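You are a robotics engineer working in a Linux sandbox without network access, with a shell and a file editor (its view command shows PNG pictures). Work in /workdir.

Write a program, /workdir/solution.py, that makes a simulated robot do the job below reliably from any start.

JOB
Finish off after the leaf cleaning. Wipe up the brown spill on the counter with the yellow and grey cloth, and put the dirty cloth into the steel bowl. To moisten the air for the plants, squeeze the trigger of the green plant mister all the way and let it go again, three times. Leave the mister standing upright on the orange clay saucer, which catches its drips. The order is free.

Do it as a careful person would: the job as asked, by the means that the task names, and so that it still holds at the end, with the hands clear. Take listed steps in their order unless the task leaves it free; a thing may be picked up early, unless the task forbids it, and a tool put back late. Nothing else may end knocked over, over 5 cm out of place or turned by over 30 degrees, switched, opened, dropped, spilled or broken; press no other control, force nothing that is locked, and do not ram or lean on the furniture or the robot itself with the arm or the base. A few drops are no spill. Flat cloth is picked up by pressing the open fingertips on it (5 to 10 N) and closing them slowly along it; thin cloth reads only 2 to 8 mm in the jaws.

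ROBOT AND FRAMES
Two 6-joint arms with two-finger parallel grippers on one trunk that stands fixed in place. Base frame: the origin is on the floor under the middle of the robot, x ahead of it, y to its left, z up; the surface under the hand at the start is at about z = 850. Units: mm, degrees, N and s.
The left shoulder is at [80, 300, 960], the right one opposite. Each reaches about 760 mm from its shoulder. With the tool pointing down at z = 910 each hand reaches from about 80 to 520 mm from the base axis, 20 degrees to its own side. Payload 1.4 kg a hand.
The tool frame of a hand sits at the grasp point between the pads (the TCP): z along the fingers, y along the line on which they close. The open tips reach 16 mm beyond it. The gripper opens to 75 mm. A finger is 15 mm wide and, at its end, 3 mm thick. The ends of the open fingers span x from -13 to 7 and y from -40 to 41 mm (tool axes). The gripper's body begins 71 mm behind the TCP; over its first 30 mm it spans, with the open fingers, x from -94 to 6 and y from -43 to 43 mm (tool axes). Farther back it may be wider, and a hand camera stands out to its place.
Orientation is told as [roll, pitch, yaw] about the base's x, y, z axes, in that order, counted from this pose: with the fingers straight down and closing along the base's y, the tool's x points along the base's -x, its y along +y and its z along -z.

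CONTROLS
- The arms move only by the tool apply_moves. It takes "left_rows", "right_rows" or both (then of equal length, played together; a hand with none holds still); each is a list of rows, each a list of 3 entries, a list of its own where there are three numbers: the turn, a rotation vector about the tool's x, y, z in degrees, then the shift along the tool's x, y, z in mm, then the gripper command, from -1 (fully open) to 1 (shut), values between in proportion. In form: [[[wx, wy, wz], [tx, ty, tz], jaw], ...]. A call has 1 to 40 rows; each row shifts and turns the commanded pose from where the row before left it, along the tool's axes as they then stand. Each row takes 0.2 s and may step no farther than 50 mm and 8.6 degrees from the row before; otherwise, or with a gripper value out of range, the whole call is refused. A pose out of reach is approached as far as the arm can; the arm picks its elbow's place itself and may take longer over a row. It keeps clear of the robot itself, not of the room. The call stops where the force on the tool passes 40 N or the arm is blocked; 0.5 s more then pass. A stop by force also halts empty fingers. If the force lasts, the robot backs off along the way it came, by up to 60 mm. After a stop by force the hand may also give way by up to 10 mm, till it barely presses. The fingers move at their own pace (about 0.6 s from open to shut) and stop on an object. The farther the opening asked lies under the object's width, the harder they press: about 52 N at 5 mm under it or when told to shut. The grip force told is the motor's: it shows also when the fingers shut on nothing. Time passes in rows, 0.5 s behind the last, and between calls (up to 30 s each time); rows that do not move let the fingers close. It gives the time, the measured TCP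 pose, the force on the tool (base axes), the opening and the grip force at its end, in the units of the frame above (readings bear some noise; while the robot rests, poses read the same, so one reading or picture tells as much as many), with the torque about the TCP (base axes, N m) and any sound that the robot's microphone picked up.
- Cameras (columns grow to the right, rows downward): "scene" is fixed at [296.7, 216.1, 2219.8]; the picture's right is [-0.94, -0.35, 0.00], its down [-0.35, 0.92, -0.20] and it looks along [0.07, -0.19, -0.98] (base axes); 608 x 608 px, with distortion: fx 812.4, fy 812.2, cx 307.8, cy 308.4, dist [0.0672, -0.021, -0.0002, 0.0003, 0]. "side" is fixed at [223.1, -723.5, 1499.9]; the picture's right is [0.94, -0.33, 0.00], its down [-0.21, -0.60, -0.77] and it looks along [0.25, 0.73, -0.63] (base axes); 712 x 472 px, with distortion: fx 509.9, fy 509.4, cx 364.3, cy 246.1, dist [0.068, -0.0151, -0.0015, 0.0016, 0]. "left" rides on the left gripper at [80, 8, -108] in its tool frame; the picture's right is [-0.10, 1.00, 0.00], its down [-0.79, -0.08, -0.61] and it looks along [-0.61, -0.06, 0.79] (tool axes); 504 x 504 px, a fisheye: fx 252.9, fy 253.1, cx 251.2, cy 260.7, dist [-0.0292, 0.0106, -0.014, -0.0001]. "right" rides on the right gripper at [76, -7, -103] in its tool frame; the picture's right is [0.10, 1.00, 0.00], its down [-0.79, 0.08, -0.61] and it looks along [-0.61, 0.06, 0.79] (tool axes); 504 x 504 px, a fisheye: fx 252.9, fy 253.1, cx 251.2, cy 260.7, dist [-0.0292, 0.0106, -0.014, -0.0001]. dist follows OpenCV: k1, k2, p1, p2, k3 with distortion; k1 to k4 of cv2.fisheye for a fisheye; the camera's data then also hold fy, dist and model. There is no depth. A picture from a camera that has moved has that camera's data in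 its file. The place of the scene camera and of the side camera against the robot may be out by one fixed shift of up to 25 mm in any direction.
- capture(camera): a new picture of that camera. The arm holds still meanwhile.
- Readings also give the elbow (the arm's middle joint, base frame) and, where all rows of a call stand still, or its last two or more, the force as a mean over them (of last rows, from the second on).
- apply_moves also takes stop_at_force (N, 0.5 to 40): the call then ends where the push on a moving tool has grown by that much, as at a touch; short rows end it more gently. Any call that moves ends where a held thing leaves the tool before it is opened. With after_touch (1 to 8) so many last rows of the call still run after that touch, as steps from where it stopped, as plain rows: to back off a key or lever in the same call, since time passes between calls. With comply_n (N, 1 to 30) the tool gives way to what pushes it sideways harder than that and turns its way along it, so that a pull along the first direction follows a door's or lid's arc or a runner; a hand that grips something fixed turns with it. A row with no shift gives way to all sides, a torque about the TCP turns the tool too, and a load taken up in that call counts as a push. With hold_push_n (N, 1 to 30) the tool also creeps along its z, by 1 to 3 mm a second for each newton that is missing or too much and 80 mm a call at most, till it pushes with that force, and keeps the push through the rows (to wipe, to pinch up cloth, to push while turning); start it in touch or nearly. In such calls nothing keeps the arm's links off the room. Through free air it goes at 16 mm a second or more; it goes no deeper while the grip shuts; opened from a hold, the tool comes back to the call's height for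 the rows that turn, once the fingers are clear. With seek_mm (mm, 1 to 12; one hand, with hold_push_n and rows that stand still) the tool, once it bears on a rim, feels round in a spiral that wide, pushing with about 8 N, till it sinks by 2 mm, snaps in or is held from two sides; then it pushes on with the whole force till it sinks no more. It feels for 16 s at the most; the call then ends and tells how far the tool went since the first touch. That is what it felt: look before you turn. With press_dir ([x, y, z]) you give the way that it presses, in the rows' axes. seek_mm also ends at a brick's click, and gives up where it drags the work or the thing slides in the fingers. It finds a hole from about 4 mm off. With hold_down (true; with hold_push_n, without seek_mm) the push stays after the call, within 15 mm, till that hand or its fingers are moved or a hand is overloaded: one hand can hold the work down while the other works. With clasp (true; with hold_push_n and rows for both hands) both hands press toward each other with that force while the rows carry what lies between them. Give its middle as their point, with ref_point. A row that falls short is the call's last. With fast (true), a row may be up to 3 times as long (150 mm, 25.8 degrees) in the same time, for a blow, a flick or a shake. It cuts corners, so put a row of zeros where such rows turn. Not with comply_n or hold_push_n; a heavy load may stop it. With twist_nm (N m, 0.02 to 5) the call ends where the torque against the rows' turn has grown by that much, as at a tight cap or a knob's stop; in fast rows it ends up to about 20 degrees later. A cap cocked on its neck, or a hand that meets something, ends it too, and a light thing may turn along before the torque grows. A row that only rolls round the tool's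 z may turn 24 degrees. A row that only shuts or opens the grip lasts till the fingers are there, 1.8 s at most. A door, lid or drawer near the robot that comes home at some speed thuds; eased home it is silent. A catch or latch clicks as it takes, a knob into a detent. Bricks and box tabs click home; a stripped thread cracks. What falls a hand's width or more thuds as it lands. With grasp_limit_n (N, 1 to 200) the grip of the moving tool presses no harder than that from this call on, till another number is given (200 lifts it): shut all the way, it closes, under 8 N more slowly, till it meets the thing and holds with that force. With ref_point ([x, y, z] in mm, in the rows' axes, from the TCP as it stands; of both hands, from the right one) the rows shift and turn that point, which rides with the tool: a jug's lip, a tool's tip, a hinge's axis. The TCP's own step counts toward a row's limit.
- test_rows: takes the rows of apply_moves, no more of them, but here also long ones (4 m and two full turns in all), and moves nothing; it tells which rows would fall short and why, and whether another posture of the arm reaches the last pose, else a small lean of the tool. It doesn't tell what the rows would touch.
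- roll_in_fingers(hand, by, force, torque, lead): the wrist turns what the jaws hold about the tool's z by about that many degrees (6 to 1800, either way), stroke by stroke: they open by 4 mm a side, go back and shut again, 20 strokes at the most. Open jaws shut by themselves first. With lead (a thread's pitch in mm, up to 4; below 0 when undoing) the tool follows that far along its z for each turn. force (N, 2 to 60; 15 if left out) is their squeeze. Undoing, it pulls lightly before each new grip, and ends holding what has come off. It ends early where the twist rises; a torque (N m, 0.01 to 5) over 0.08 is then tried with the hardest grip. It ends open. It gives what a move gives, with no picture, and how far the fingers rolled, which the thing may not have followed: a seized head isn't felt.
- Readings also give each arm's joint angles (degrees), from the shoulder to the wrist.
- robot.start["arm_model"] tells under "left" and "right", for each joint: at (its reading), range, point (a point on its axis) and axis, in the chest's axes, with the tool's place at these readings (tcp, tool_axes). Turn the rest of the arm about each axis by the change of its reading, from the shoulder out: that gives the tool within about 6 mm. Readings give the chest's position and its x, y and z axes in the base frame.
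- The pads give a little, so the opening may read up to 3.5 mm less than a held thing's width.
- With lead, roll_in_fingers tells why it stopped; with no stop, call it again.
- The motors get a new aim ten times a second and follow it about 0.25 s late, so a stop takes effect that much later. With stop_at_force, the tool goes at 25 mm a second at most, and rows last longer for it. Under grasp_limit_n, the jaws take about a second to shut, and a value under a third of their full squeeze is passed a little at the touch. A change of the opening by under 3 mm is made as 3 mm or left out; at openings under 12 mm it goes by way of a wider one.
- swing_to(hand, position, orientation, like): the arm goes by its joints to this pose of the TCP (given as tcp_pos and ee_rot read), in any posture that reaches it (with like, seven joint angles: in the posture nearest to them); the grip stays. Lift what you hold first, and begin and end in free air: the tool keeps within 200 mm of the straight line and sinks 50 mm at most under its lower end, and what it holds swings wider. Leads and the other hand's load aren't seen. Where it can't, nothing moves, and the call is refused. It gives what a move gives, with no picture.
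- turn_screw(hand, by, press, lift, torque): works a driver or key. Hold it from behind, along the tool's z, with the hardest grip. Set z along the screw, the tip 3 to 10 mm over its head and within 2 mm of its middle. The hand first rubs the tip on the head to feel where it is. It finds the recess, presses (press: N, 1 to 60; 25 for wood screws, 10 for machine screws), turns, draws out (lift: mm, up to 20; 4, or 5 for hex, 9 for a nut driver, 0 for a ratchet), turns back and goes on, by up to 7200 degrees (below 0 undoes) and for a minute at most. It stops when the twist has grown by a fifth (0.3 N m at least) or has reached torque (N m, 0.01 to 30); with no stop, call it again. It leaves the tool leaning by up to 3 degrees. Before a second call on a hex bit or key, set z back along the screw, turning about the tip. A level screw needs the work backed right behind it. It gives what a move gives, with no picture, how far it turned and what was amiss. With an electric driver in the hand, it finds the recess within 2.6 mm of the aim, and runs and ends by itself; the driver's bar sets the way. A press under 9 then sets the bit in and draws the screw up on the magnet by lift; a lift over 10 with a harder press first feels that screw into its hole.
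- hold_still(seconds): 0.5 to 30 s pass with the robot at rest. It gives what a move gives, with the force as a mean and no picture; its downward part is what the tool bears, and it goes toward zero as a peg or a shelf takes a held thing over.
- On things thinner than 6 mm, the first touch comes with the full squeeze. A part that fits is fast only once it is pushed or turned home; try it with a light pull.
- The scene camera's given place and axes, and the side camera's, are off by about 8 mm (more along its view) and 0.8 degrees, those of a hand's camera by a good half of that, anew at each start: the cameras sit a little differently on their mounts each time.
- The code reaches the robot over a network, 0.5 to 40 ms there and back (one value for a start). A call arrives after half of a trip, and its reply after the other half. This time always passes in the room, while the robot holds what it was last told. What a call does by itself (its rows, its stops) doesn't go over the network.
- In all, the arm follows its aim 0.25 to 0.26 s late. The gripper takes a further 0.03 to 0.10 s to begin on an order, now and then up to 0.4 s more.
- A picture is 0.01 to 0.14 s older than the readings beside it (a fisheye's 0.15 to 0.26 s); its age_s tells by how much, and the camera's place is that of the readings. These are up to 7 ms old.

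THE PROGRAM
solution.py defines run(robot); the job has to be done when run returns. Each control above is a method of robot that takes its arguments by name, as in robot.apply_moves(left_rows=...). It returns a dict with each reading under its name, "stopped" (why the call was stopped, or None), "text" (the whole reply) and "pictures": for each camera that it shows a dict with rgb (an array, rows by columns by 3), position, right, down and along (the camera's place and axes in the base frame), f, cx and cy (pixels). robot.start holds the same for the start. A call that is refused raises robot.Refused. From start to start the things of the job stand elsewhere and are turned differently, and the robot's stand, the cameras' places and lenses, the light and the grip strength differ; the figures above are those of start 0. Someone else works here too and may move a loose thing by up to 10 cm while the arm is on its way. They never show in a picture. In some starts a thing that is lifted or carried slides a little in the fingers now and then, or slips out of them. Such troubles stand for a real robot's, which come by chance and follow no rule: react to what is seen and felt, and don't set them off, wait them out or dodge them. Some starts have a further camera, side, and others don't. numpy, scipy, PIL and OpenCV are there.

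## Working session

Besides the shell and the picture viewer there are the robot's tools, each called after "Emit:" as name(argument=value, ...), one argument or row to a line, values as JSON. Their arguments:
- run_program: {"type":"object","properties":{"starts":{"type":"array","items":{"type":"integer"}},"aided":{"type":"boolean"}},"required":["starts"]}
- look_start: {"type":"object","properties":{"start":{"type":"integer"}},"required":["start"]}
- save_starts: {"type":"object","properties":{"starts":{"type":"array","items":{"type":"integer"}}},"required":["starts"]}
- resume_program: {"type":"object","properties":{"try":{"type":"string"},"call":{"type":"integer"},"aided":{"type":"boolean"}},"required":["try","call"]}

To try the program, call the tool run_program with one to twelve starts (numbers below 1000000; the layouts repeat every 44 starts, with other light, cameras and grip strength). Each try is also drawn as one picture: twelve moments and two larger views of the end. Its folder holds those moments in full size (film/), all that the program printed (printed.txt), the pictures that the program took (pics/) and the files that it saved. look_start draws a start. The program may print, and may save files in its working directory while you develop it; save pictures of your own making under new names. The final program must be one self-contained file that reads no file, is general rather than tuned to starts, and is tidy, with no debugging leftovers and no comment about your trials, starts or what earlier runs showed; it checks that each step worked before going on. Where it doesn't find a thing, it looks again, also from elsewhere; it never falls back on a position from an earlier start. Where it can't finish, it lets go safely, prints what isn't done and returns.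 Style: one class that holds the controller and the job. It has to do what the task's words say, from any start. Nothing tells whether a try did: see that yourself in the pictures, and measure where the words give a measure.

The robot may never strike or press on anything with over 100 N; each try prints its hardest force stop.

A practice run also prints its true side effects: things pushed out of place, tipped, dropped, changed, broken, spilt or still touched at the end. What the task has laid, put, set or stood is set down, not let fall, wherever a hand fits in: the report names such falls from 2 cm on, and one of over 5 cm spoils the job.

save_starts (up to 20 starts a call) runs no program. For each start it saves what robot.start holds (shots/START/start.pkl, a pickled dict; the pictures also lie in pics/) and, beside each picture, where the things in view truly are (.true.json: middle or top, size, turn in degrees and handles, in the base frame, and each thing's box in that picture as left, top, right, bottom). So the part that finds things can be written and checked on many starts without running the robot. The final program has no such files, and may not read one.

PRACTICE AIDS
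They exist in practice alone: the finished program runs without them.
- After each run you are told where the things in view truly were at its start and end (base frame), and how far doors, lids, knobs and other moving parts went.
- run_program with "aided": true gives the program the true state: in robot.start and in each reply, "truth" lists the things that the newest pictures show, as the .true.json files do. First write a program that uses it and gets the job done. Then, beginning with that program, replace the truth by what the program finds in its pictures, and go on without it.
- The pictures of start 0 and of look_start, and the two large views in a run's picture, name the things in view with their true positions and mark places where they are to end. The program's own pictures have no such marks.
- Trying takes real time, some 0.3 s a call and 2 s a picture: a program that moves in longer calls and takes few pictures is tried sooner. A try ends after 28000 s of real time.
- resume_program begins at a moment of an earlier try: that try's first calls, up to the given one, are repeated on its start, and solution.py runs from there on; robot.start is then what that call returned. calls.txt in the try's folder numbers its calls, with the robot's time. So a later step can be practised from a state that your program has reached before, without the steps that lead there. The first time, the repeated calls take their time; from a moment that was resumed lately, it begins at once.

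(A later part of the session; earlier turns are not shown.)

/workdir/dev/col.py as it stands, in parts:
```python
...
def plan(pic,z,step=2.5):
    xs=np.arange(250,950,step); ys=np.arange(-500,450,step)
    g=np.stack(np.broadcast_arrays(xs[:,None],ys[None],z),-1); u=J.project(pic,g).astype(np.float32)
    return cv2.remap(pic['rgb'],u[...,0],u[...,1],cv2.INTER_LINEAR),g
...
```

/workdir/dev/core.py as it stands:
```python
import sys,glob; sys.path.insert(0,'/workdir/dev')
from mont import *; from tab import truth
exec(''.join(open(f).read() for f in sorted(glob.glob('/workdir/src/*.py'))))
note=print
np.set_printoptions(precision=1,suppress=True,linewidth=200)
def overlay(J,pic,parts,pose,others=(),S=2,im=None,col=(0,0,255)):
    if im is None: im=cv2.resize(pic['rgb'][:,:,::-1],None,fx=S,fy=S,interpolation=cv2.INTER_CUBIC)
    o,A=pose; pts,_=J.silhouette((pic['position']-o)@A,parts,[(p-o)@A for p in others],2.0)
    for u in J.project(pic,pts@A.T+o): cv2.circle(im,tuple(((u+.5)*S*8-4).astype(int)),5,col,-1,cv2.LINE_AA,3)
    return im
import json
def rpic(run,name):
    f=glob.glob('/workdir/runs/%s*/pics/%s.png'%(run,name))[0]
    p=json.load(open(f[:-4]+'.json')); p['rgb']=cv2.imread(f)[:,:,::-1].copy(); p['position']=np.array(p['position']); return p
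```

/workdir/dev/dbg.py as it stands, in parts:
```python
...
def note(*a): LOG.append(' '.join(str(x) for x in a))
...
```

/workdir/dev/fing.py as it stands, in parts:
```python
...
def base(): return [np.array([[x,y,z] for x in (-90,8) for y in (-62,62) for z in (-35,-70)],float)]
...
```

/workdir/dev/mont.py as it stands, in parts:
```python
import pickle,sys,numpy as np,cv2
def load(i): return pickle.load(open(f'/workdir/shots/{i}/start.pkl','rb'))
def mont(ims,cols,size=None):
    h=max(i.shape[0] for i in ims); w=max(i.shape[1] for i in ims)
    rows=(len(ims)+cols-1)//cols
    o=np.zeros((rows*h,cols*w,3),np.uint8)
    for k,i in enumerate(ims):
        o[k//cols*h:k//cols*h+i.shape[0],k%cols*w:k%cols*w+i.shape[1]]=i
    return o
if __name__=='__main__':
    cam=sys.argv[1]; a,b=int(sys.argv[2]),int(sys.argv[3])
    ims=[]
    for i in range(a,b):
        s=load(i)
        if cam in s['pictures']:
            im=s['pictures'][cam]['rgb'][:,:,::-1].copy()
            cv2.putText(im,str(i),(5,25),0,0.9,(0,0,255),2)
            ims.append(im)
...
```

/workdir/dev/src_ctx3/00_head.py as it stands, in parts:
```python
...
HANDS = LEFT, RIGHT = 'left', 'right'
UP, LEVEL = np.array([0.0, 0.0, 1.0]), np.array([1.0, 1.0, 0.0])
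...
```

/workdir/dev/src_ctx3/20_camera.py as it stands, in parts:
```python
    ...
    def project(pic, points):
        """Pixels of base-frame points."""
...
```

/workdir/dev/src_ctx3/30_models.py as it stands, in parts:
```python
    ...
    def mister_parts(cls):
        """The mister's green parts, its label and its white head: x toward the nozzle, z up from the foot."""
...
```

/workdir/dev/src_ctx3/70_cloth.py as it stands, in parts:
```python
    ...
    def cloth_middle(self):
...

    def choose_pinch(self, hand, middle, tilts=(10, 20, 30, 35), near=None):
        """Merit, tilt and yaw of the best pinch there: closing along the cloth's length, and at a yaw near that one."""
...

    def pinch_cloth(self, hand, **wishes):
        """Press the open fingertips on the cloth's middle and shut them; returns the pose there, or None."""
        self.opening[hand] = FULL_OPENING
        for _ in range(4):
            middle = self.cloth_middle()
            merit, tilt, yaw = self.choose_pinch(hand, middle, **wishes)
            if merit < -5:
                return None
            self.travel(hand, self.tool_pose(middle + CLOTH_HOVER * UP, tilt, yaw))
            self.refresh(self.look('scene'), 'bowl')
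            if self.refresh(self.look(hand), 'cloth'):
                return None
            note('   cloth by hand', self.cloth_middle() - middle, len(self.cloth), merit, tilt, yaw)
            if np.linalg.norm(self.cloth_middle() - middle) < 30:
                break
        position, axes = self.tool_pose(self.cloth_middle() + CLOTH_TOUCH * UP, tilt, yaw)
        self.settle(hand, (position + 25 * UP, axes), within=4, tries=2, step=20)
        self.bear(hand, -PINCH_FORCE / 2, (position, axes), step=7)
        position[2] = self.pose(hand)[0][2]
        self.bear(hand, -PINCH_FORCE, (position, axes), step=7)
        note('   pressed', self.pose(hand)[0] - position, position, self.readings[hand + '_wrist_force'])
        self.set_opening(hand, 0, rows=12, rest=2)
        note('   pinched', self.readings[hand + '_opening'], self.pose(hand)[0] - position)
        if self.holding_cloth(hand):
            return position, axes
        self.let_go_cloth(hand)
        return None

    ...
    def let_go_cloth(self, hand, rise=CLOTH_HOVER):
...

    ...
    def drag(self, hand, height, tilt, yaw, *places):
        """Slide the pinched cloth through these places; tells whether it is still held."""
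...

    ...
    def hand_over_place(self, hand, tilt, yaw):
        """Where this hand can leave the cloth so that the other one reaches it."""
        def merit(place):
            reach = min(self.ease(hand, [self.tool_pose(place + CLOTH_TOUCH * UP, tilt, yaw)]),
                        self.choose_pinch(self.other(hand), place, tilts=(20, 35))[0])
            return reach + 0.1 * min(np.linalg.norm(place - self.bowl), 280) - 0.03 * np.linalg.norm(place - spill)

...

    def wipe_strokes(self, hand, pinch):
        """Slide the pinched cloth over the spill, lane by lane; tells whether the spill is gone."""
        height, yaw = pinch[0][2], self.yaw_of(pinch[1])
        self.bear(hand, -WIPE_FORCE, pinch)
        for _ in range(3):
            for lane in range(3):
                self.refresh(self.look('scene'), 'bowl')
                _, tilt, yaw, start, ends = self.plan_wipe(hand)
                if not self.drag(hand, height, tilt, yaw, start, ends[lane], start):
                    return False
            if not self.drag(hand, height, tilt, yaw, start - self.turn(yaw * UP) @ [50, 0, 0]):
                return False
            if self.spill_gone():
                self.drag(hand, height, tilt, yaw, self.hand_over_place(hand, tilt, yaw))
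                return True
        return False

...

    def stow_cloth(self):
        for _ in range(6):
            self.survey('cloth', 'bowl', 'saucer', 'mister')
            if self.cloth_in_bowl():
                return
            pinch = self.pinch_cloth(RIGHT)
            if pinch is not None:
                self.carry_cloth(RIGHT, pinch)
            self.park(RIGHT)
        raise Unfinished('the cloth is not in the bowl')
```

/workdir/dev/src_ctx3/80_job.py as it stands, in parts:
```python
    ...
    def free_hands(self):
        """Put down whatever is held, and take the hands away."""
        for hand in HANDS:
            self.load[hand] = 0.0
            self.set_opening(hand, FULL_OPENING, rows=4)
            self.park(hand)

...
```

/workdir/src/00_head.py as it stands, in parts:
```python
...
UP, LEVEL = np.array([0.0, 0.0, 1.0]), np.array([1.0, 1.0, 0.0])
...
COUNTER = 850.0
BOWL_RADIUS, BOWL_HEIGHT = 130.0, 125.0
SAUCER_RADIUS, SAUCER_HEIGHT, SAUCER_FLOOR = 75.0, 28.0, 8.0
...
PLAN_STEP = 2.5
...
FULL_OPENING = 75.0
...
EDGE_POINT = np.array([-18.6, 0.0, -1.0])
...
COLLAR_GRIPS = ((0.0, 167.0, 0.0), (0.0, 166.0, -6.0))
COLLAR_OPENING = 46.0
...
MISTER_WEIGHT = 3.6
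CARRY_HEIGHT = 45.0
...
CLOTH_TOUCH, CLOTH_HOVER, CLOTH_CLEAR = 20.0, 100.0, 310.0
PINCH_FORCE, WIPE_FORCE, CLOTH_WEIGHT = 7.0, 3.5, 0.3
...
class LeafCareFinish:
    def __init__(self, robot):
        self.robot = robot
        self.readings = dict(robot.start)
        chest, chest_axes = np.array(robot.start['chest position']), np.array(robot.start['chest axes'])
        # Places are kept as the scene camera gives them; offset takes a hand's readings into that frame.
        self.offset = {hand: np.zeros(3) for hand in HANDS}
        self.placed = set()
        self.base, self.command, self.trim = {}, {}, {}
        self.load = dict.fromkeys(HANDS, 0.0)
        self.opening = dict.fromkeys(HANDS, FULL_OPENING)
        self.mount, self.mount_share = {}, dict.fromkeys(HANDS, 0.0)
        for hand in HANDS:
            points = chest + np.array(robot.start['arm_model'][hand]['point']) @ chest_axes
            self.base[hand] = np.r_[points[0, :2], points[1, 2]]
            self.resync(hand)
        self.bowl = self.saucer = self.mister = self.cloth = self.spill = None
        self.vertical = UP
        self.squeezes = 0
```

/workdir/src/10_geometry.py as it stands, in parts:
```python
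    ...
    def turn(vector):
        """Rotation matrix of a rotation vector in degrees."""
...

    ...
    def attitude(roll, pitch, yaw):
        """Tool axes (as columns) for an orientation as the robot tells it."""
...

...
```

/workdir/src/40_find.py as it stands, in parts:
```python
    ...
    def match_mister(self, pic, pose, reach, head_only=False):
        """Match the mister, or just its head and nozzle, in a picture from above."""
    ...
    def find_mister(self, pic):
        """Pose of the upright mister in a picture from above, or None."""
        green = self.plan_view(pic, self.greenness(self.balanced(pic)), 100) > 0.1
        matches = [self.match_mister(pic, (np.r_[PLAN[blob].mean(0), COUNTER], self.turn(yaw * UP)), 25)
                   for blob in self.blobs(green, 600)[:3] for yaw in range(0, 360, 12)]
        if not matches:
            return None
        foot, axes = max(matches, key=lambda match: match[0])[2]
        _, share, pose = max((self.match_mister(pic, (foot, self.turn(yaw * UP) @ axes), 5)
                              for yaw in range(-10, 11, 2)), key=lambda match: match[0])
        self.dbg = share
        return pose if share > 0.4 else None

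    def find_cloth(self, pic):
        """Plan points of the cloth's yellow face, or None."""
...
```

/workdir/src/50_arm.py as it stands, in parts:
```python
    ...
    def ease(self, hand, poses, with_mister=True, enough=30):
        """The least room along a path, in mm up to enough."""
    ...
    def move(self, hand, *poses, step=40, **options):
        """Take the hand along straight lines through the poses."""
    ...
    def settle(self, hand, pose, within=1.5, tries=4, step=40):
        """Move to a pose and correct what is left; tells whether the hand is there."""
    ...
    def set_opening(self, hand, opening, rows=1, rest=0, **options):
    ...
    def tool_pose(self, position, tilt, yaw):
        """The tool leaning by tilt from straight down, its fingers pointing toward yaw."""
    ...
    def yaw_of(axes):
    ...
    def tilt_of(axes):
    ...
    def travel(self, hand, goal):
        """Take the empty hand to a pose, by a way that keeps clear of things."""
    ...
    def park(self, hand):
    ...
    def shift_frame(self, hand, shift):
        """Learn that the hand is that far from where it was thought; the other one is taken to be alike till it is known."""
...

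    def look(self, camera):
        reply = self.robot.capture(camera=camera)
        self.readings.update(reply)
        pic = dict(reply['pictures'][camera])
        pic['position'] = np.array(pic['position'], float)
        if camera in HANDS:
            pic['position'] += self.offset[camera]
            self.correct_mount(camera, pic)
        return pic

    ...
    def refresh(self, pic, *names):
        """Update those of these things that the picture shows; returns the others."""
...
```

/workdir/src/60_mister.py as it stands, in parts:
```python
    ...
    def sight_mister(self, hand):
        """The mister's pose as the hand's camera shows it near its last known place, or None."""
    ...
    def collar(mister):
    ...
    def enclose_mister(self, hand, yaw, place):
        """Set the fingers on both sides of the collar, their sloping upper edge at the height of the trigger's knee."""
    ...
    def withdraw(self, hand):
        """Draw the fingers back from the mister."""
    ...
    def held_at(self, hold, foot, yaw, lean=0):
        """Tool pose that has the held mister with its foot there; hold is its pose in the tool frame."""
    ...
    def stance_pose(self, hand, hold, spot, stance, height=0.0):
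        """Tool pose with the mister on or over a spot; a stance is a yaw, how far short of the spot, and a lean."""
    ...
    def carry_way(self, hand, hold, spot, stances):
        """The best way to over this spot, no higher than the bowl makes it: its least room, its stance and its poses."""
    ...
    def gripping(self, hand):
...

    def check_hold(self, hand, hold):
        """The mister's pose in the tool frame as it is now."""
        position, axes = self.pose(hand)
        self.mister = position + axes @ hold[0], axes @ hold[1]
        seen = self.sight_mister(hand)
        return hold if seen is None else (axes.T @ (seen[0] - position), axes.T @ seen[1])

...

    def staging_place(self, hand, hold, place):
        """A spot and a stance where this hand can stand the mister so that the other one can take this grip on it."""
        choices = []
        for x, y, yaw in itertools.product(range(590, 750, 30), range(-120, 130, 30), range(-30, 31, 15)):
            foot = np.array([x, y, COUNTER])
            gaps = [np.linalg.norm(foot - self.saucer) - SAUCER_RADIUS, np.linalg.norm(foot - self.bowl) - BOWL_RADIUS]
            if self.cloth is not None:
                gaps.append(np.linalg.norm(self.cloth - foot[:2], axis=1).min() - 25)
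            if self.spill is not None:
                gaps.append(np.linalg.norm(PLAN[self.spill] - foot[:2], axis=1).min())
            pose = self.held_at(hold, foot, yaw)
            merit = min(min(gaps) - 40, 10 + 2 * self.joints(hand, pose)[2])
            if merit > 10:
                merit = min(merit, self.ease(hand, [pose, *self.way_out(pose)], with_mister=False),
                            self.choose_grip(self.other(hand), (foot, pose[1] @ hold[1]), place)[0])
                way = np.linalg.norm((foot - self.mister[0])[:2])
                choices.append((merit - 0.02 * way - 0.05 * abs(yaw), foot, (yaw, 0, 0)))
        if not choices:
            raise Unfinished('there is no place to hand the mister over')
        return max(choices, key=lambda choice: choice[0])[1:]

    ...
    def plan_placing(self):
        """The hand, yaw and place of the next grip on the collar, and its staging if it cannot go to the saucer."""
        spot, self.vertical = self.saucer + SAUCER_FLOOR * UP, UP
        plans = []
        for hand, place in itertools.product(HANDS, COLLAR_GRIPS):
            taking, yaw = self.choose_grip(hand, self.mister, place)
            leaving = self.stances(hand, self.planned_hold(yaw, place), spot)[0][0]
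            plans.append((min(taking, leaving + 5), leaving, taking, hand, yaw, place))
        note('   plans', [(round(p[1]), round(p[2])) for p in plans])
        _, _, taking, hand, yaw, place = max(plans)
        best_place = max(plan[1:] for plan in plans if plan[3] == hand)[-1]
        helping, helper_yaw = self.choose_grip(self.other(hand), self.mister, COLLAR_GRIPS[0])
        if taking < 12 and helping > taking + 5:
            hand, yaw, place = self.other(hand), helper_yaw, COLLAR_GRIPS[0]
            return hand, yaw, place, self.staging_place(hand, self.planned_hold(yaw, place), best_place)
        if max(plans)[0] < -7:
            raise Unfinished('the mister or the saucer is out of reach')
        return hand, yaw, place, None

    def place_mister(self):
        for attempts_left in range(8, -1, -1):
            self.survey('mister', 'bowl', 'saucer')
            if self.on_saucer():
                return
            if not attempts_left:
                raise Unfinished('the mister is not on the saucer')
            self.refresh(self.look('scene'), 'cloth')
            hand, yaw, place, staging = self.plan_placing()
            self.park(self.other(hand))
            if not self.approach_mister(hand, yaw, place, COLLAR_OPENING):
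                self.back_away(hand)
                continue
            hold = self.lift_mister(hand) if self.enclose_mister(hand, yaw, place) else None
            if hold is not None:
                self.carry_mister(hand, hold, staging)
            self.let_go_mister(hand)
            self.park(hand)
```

```bash
cd /workdir && sed -i 's/return pose if share > 0.4 else None/return pose if share > 0.5 else None/' src/40_find.py && ls runs/016_start41/pics | grep png | sed -n '24,40p' | tr '\n' ' '; python - <<'E'
import cv2,glob,numpy as np
fs=sorted(glob.glob('/workdir/runs/016_start41/pics/*_right.png'))[1:6]
print(fs)
n=int(fs[0].split('/')[-1][:3])
sc=[f for f in sorted(glob.glob('/workdir/runs/016_start41/pics/*_scene.png')) if int(f.split('/')[-1][:3])<n][-2:]
ims=[cv2.resize(cv2.imread(f),(400,400),interpolation=cv2.INTER_AREA) for f in sc+fs[:4]]
cv2.imwrite('/workdir/dev/m.png',np.vstack([np.hstack(ims[:3]),np.hstack(ims[3:])]))
E
```

```text
060_scene.png 064_scene.png 073_scene.png 076_scene.png 077_right.png 079_scene.png 080_right.png 083_scene.png 086_scene.png 087_right.png 089_scene.png 090_right.png 092_scene.png 093_right.png 101_scene.png 103_scene.png 111_scene.png ['/workdir/runs/016_start41/pics/077_right.png', '/workdir/runs/016_start41/pics/080_right.png', '/workdir/runs/016_start41/pics/087_right.png', '/workdir/runs/016_start41/pics/090_right.png', '/workdir/runs/016_start41/pics/093_right.png']
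```

View /workdir/dev/m.png

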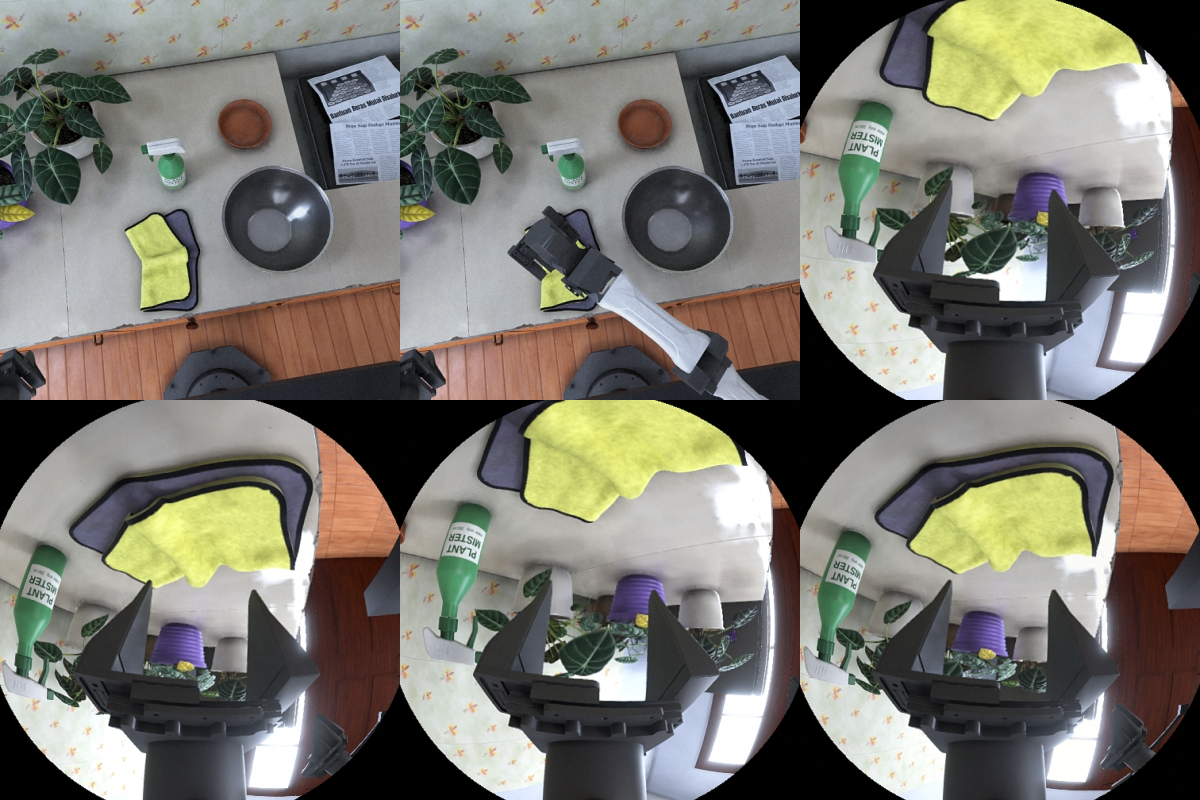

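```bash
cd /workdir && python dev/lg.py 016_start41 62 68; python - <<'E'
exec(open('/workdir/dev/core.py').read())
import pickle
class R: pass
r=R(); r.start=load(41); J=LeafCareFinish(r)
L=pickle.load(open('/workdir/runs/016_start41/log.pkl','rb'))
print([t for t in L[61][2]['truth'] if 'cloth' in t['name']][0]['centre'])
for n in ('073_scene','077_right','080_right'):
    p=rpic('016_start41',n); c=J.find_cloth(p); print(n,p['position'],c.mean(0),c.min(0),c.max(0),len(c))
E
```

```text
62 capture {'camera': 'scene'} ([708.0, 37.0, 931.0], 0)
63 r 24 sum [-111.2  488.8  231.1] pos [497.8, 100.0, 946.6] [-0.1, -34.8, 42.1] F [-2.9, -0.6, 0.1] op 74.9 elb [251.1, -124.9, 1070.9]
64 capture {'camera': 'scene'} ([708.0, 37.0, 931.0], 0)
65 capture {'camera': 'right'} ([708.0, 37.0, 931.0], 0)
66 r 4 sum [ 50.   -1.7 -37. ] pos [463.5, 61.0, 947.2] [-0.7, -31.1, 62.0] F [3.3, 4.2, 0.4] op 74.9 elb [220.0, -165.0, 1144.0]
67 capture {'camera': 'scene'} ([708.0, 37.0, 931.0], 0)
68 capture {'camera': 'right'} ([708.0, 37.0, 931.0], 0)
[491.0, 91.0, 859.0]
073_scene [ 290.    16.2 1923.3] [478.8  98.4] [365.   22.5] [605.  177.5] 4291
077_right [407.8   9.2 993. ] [460.1  62.6] [370.   5.] [540.  112.5] 1870
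080_right [409.2 -52.7 998.6] [496.2 104.9] [390.  35.] [617.5 190. ] 4126
```

```bash
cd /workdir && python - <<'E'
exec(open('/workdir/dev/core.py').read())
class R: pass
r=R(); r.start=load(41); J=LeafCareFinish(r)
c=J.find_cloth(rpic('016_start41','073_scene')); ims=[]
hull=c[ConvexHull(c).vertices]; pts=np.vstack([np.linspace(a,b,8) for a,b in zip(hull,np.roll(hull,-1,0))])
for n in ('077_right','080_right'):
    p=rpic('016_start41',n); print({k:v for k,v in p.items() if k in('age_s','along','down','position')})
    im=overlay(J,p,sum(J.mister_parts(),[]),(np.array([708,37,850.]),J.turn(92*UP)),S=1)
    for u in J.project(p,np.c_[pts,np.full(len(pts),860)]): cv2.circle(im,tuple(u.astype(int)),1,(255,0,0),-1)
    ims.append(im)
cv2.imwrite('/workdir/dev/m.png',np.hstack(ims))
E
```

```text
{'position': array([407.8,   9.2, 993. ]), 'down': [0.1642, 0.2537, 0.9533], 'along': [0.6672, 0.6832, -0.2967], 'age_s': 0.24}
{'position': array([409.2, -52.7, 998.6]), 'down': [0.0995, 0.3593, 0.9279], 'along': [0.3911, 0.8434, -0.3685], 'age_s': 0.257}
```

View /workdir/dev/m.png

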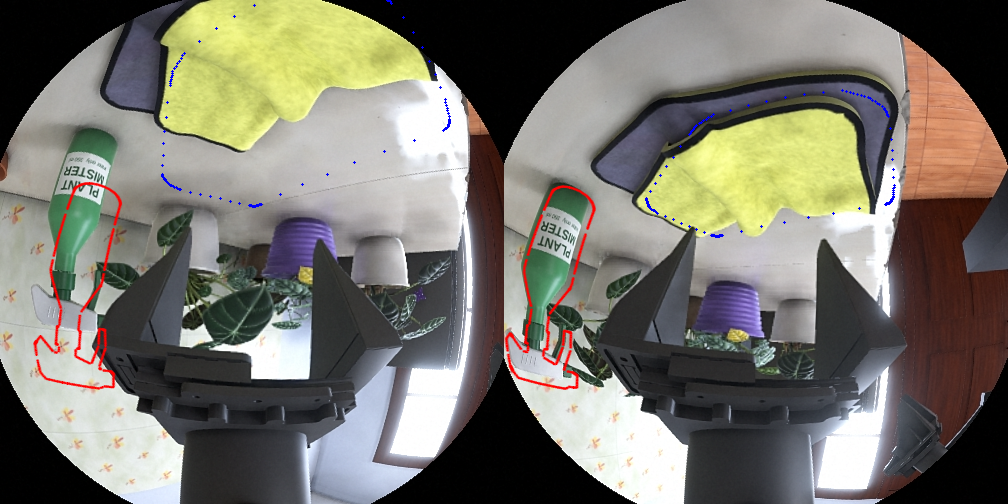

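```bash
cd /workdir && python - <<'E'
exec(open('/workdir/dev/core.py').read())
import pickle
J=LeafCareFinish
L=pickle.load(open('/workdir/runs/016_start41/log.pkl','rb'))
print(L[64][2].keys()); print(L[64][2]['text'][:300])
kw=L[62][1]['right_rows']; print(np.round([r[0]+r[1] for r in kw[-6:]],1)); print(L[61][2].get('time_s'),L[62][2]['time_s'],L[63][2].get('time_s'),L[64][2].get('time_s'))
last={}
for i,(k,kw,r) in enumerate(L[:90]):
    for h in HANDS:
        if h+'_tcp_pos' in r and k!='capture': last[h]=(np.array(r[h+'_tcp_pos']),J.attitude(*r[h+'_ee_rot']),r['time_s'])
    if k=='capture' and kw['camera'] in HANDS:
        h=kw['camera']; p=r['pictures'][h]; P,A,t=last[h]
        print(i+1,h,A.T@(np.array(p['position'])-P),np.degrees(A.T@np.array(p['along'])),'dt %.2f'%(r.get('time_s',0)-t),p['age_s'])
E
```

```text
dict_keys(['stopped', 'text', 'taken', 'truth', 'pictures'])
taken
[[ -2.8   0.6  -3.1 -15.2  18.   16. ]
 [ -2.8   0.6  -3.1 -16.3  16.4  16.7]
 [ -2.8   0.6  -3.1 -17.3  14.6  17.3]
 [  0.   -0.   -0.  -10.2   0.   37.7]
 [ -0.   -0.2   0.   -5.6  -0.   20.3]
 [  0.   -0.2   0.   -5.5   0.   20.3]]
None 89.7 None None
7 left [  81.1    7.5 -107.9] [-34.9  -3.5  45.3] dt -9.00 0.26
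10 left [  81.3    7.3 -108.2] [-34.9  -3.4  45.3] dt -11.50 0.257
12 left [  81.4    7.2 -108. ] [-34.9  -3.5  45.3] dt -12.40 0.239
18 left [  81.4    7.9 -108. ] [-34.9  -3.5  45.3] dt -17.00 0.23
21 left [  81.1    7.5 -107.8] [-34.9  -3.5  45.3] dt -18.70 0.233
23 left [  81.5    7.3 -107.9] [-34.9  -3.5  45.3] dt -19.50 0.257
26 left [  81.4    7.8 -107.7] [-34.9  -3.4  45.3] dt -23.60 0.241
29 left [  81.5    7.6 -108. ] [-34.9  -3.5  45.3] dt -27.70 0.258
32 left [  81.3    7.3 -107.9] [-34.9  -3.5  45.3] dt -31.80 0.232
42 left [  79.3    8.2 -106.3] [-34.8  -3.5  45.3] dt -45.80 0.257
65 right [  78.3   -7.2 -110.9] [-35.1   3.5  45.1] dt -89.70 0.24
68 right [  81.2   -6.8 -109. ] [-34.6   3.5  45.5] dt -91.30 0.257
73 right [  80.6   -7.4 -104.9] [-34.7   3.6  45.4] dt -103.40 0.258
76 right [  80.    -7.4 -110.6] [-35.    3.4  45.2] dt -105.00 0.244
79 right [  79.2   -7.7 -108. ] [-35.1   3.5  45.2] dt -106.30 0.256
```

```bash
cd /workdir && python - <<'E'
p='src/50_arm.py'; s=open(p).read()
s=s.replace("""    def look(self, camera):
        reply = self.robot.capture(camera=camera)
        self.readings.update(reply)
        pic = dict(reply['pictures'][camera])
""","""    def look(self, camera):
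        if camera in HANDS:
            # A hand's picture is older than its readings, so the arm has to be at rest for a while.
            self.readings.update(self.robot.hold_still(seconds=0.5))
        pic = dict(self.robot.capture(camera=camera)['pictures'][camera])
""")
open(p,'w').write(s)

p='src/00_head.py'; s=open(p).read()
s=s.replace("        self.vertical = UP\n","        # The held mister's pose in the tool frame, and the true vertical as that hand's readings give it.\n        self.hold, self.vertical = None, UP\n")
open(p,'w').write(s)

p='src/60_mister.py'; s=open(p).read()
a=s.index('    def check_hold('); b=s.index('    def staging_place(')
s=s[:a]+'''    def check_hold(self, hand):
        """Look how the mister sits in the fingers now; tells whether it was seen."""
        position, axes = self.pose(hand)
        if self.hold is not None:
            self.mister = position + axes @ self.hold[0], axes @ self.hold[1]
        seen = self.sight_mister(hand)
        if seen is not None:
            position, axes = self.pose(hand)
            self.mister, self.hold = seen, (axes.T @ (seen[0] - position), axes.T @ seen[1])
        return seen is not None

    def bear(self, hand, weight, pose, step=12):
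        self.load[hand] = weight
        return self.move(hand, pose, step=step)

    def lift_mister(self, hand):
        """Shut the fingers on the collar and take the weight; tells whether the mister is held."""
        self.set_opening(hand, 0, rows=5, rest=3)
        if not (self.gripping(hand) and self.check_hold(hand)):
            return False
        position, axes = self.pose(hand)
        self.vertical = self.mister[1][:, 2]
        self.bear(hand, MISTER_WEIGHT, (position, axes))
        self.settle(hand, (position + CARRY_HEIGHT * UP, axes), within=3, tries=3, step=12)
        return self.gripping(hand)

    def stand_mister(self, hand, goal):
        """Lower the mister till something bears it; tells whether that was at the height it should be."""
        self.settle(hand, (goal[0] + 8 * UP, goal[1]), within=3, tries=2, step=8)
        self.trim[hand][:] = 0
        self.bear(hand, 0.0, goal, step=7)
        note('   too high by', self.pose(hand)[0] - goal[0])
        return self.pose(hand)[0][2] < goal[0][2] + 13

    def let_go_mister(self, hand):
        """Open the fingers, lower them till the head no longer rests on them, and draw them back."""
        self.trim[hand][:] = 0
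        self.bear(hand, 0.0, self.pose(hand), step=8)
        self.set_opening(hand, self.readings[hand + '_opening'] - 5)
        self.set_opening(hand, COLLAR_OPENING, rows=4, rest=2)
        for _ in range(6):
            if not self.check_hold(hand):
                break
            too_high = (EDGE_POINT - self.hold[0]) @ self.hold[1][:, 2] - COLLAR_GRIPS[0][1]
            if too_high < 4:
                break
            position, axes = self.pose(hand)
            self.settle(hand, (position - (too_high + 2) * UP, axes), within=3, tries=2, step=8)
        self.hold = None
        self.withdraw(hand)

    def carry_mister(self, hand, staging=None):
        """Carry the held mister low to the saucer, or to a staging spot and its stance, and stand it there."""
        spot = stance = None
        for _ in range(8):
            self.check_hold(hand)
            if not self.gripping(hand):
                return
            pic = self.look('scene')
            self.refresh(pic, 'saucer', 'bowl')
            self.place_by_head(hand, pic)
            before, spot = spot, self.saucer + SAUCER_FLOOR * UP if staging is None else staging[0]
            if before is None or np.linalg.norm(spot - before) > 20:
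                stances = self.stances(hand, self.hold, spot) if staging is None else [(0, staging[1])]
                room, stance, way = self.carry_way(hand, self.hold, spot, stances)
                if room < -12:
                    break
                self.move(hand, *way, step=20)
                continue
            over = self.stance_pose(hand, self.hold, spot, stance, COUNTER + CARRY_HEIGHT - spot[2])
            if np.linalg.norm((over[0] - self.pose(hand)[0])[:2]) < 6:
                if self.stand_mister(hand, self.stance_pose(hand, self.hold, spot, stance)):
                    return
                self.load[hand] = MISTER_WEIGHT
            self.settle(hand, over, within=3, tries=3, step=12)
        if self.gripping(hand):
            self.stand_aside(hand)

    def stand_aside(self, hand):
        """Stand the held mister on the counter where it is, or just before the saucer."""
        position, axes = self.pose(hand)
        foot, yaw = (position + axes @ self.collar(self.hold)) * LEVEL + COUNTER * UP, self.yaw_of(axes)
        if np.linalg.norm(foot - self.saucer) < SAUCER_RADIUS + 50:
            feet = [self.saucer + self.turn(angle * UP) @ [SAUCER_RADIUS + 50, 0, 0] for angle in range(0, 360, 30)]
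            foot = max(feet, key=lambda spot: min(self.ease(hand, [self.held_at(self.hold, spot, yaw)], with_mister=False),
                                                  np.linalg.norm(spot - self.bowl) - BOWL_RADIUS - 40))
            self.bear(hand, MISTER_WEIGHT, self.held_at(self.hold, foot + CARRY_HEIGHT * UP, yaw))
        self.stand_mister(hand, self.held_at(self.hold, foot, yaw))

    def place_by_head(self, hand, pic):
        """Set the hand's frame by the held mister's head, where this picture from above shows it."""
        axes = self.turn(np.degrees(np.cross(self.vertical, UP))) @ self.mister[1]
        foot = self.collar(self.mister) - 160 * axes[:, 2]
        _, share, pose = self.match_mister(pic, (foot, axes), 14, head_only=True)
        note('   head', '%.2f' % share, pose[0] - foot)
        if share > 0.5:
            self.shift_frame(hand, pose[0] - foot)
            self.mister = self.mister[0] + pose[0] - foot, self.mister[1]

'''+s[b:]
s=s.replace("""            hold = self.lift_mister(hand) if self.enclose_mister(hand, yaw, place) else None
            if hold is not None:
                self.carry_mister(hand, hold, staging)
""","""            if self.enclose_mister(hand, yaw, place) and self.lift_mister(hand):
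                self.carry_mister(hand, staging)
""")
s=s.replace("if max(plans)[0] < -7:","if max(plans)[0] < -12:")
open(p,'w').write(s)

p='src/70_cloth.py'; s=open(p).read()
a=s.index('    def pinch_cloth('); b=s.index('        self.settle(hand, (position + 25 * UP')
s=s[:a]+'''    def plan_pinch(self, hand, **wishes):
        """Merit, tilt, yaw and place of the best pinch, which is as near to the cloth's middle as the arm allows."""
        middle = self.cloth_middle()
        plans = [(*self.choose_pinch(hand, middle, **wishes), middle)]
        if plans[0][0] < 15:
            for reach, angle in itertools.product((25, 50), range(0, 360, 45)):
                place = middle + self.turn(angle * UP) @ [reach, 0, 0]
                if (np.linalg.norm(self.cloth - place[:2], axis=1) < 20).sum() * PLAN_STEP ** 2 > 1100:
                    merit, tilt, yaw = self.choose_pinch(hand, place, **wishes)
                    plans.append((merit - 0.15 * reach, tilt, yaw, place))
        return max(plans, key=lambda plan: plan[0])

    def pinch_cloth(self, hand, **wishes):
        """Press the open fingertips on the cloth and shut them; returns the pose there, or None."""
        self.opening[hand] = FULL_OPENING
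        for _ in range(4):
            middle = self.cloth_middle()
            merit, tilt, yaw, place = self.plan_pinch(hand, **wishes)
            if merit < -5:
                return None
            self.travel(hand, self.tool_pose(place + CLOTH_HOVER * UP, tilt, yaw))
            self.refresh(self.look('scene'), 'bowl')
            if self.refresh(self.look(hand), 'cloth'):
                return None
            note('   cloth by hand', self.cloth_middle() - middle, len(self.cloth), merit, tilt, yaw)
            if np.linalg.norm(self.cloth_middle() - middle) < 30:
                break
        _, tilt, yaw, place = self.plan_pinch(hand, tilts=(tilt,), near=yaw)
        position, axes = self.tool_pose(place + CLOTH_TOUCH * UP, tilt, yaw)
'''+s[b:]
s=s.replace("""            pinch = self.pinch_cloth(RIGHT)
            if pinch is not None:
""","""            if self.plan_pinch(RIGHT)[0] < 3:
                self.pass_cloth()
                continue
            pinch = self.pinch_cloth(RIGHT)
            if pinch is not None:
""")
s=s.replace("""    def stow_cloth(self):""","""    def pass_cloth(self):
        \"\"\"Slide the cloth with the left hand to where the right one reaches it.\"\"\"
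        pinch = self.pinch_cloth(LEFT)
        if pinch is not None:
            tilt, yaw = self.tilt_of(pinch[1]), self.yaw_of(pinch[1])
            self.bear(LEFT, -WIPE_FORCE, pinch)
            self.drag(LEFT, pinch[0][2], tilt, yaw, self.hand_over_place(LEFT, tilt, yaw))
            self.let_go_cloth(LEFT)
        self.park(LEFT)

    def stow_cloth(self):""")
a=s.index("            return reach + 0.1 * min("); b=s.index("    def wipe_strokes(")
s=s[:a]+'''            return reach + 0.1 * min(np.linalg.norm(place - self.bowl), 280) - 0.03 * np.linalg.norm(place - middle)

        middle = (self.base[LEFT] + self.base[RIGHT]) / 2 * LEVEL + [390, 0, COUNTER]
        return max((middle + [x, y, 0] for x in (-20, 20) for y in range(-90, 121, 30)), key=merit)

'''+s[b:]
open(p,'w').write(s)

p='src/80_job.py'; s=open(p).read()
s=s.replace("""            self.load[hand] = 0.0
""","""            if self.hold is not None and self.gripping(hand):
                self.stand_aside(hand)
                self.let_go_mister(hand)
            self.load[hand] = 0.0
""")
open(p,'w').write(s)
E
dev/b.sh
```

```text
(no output)
```

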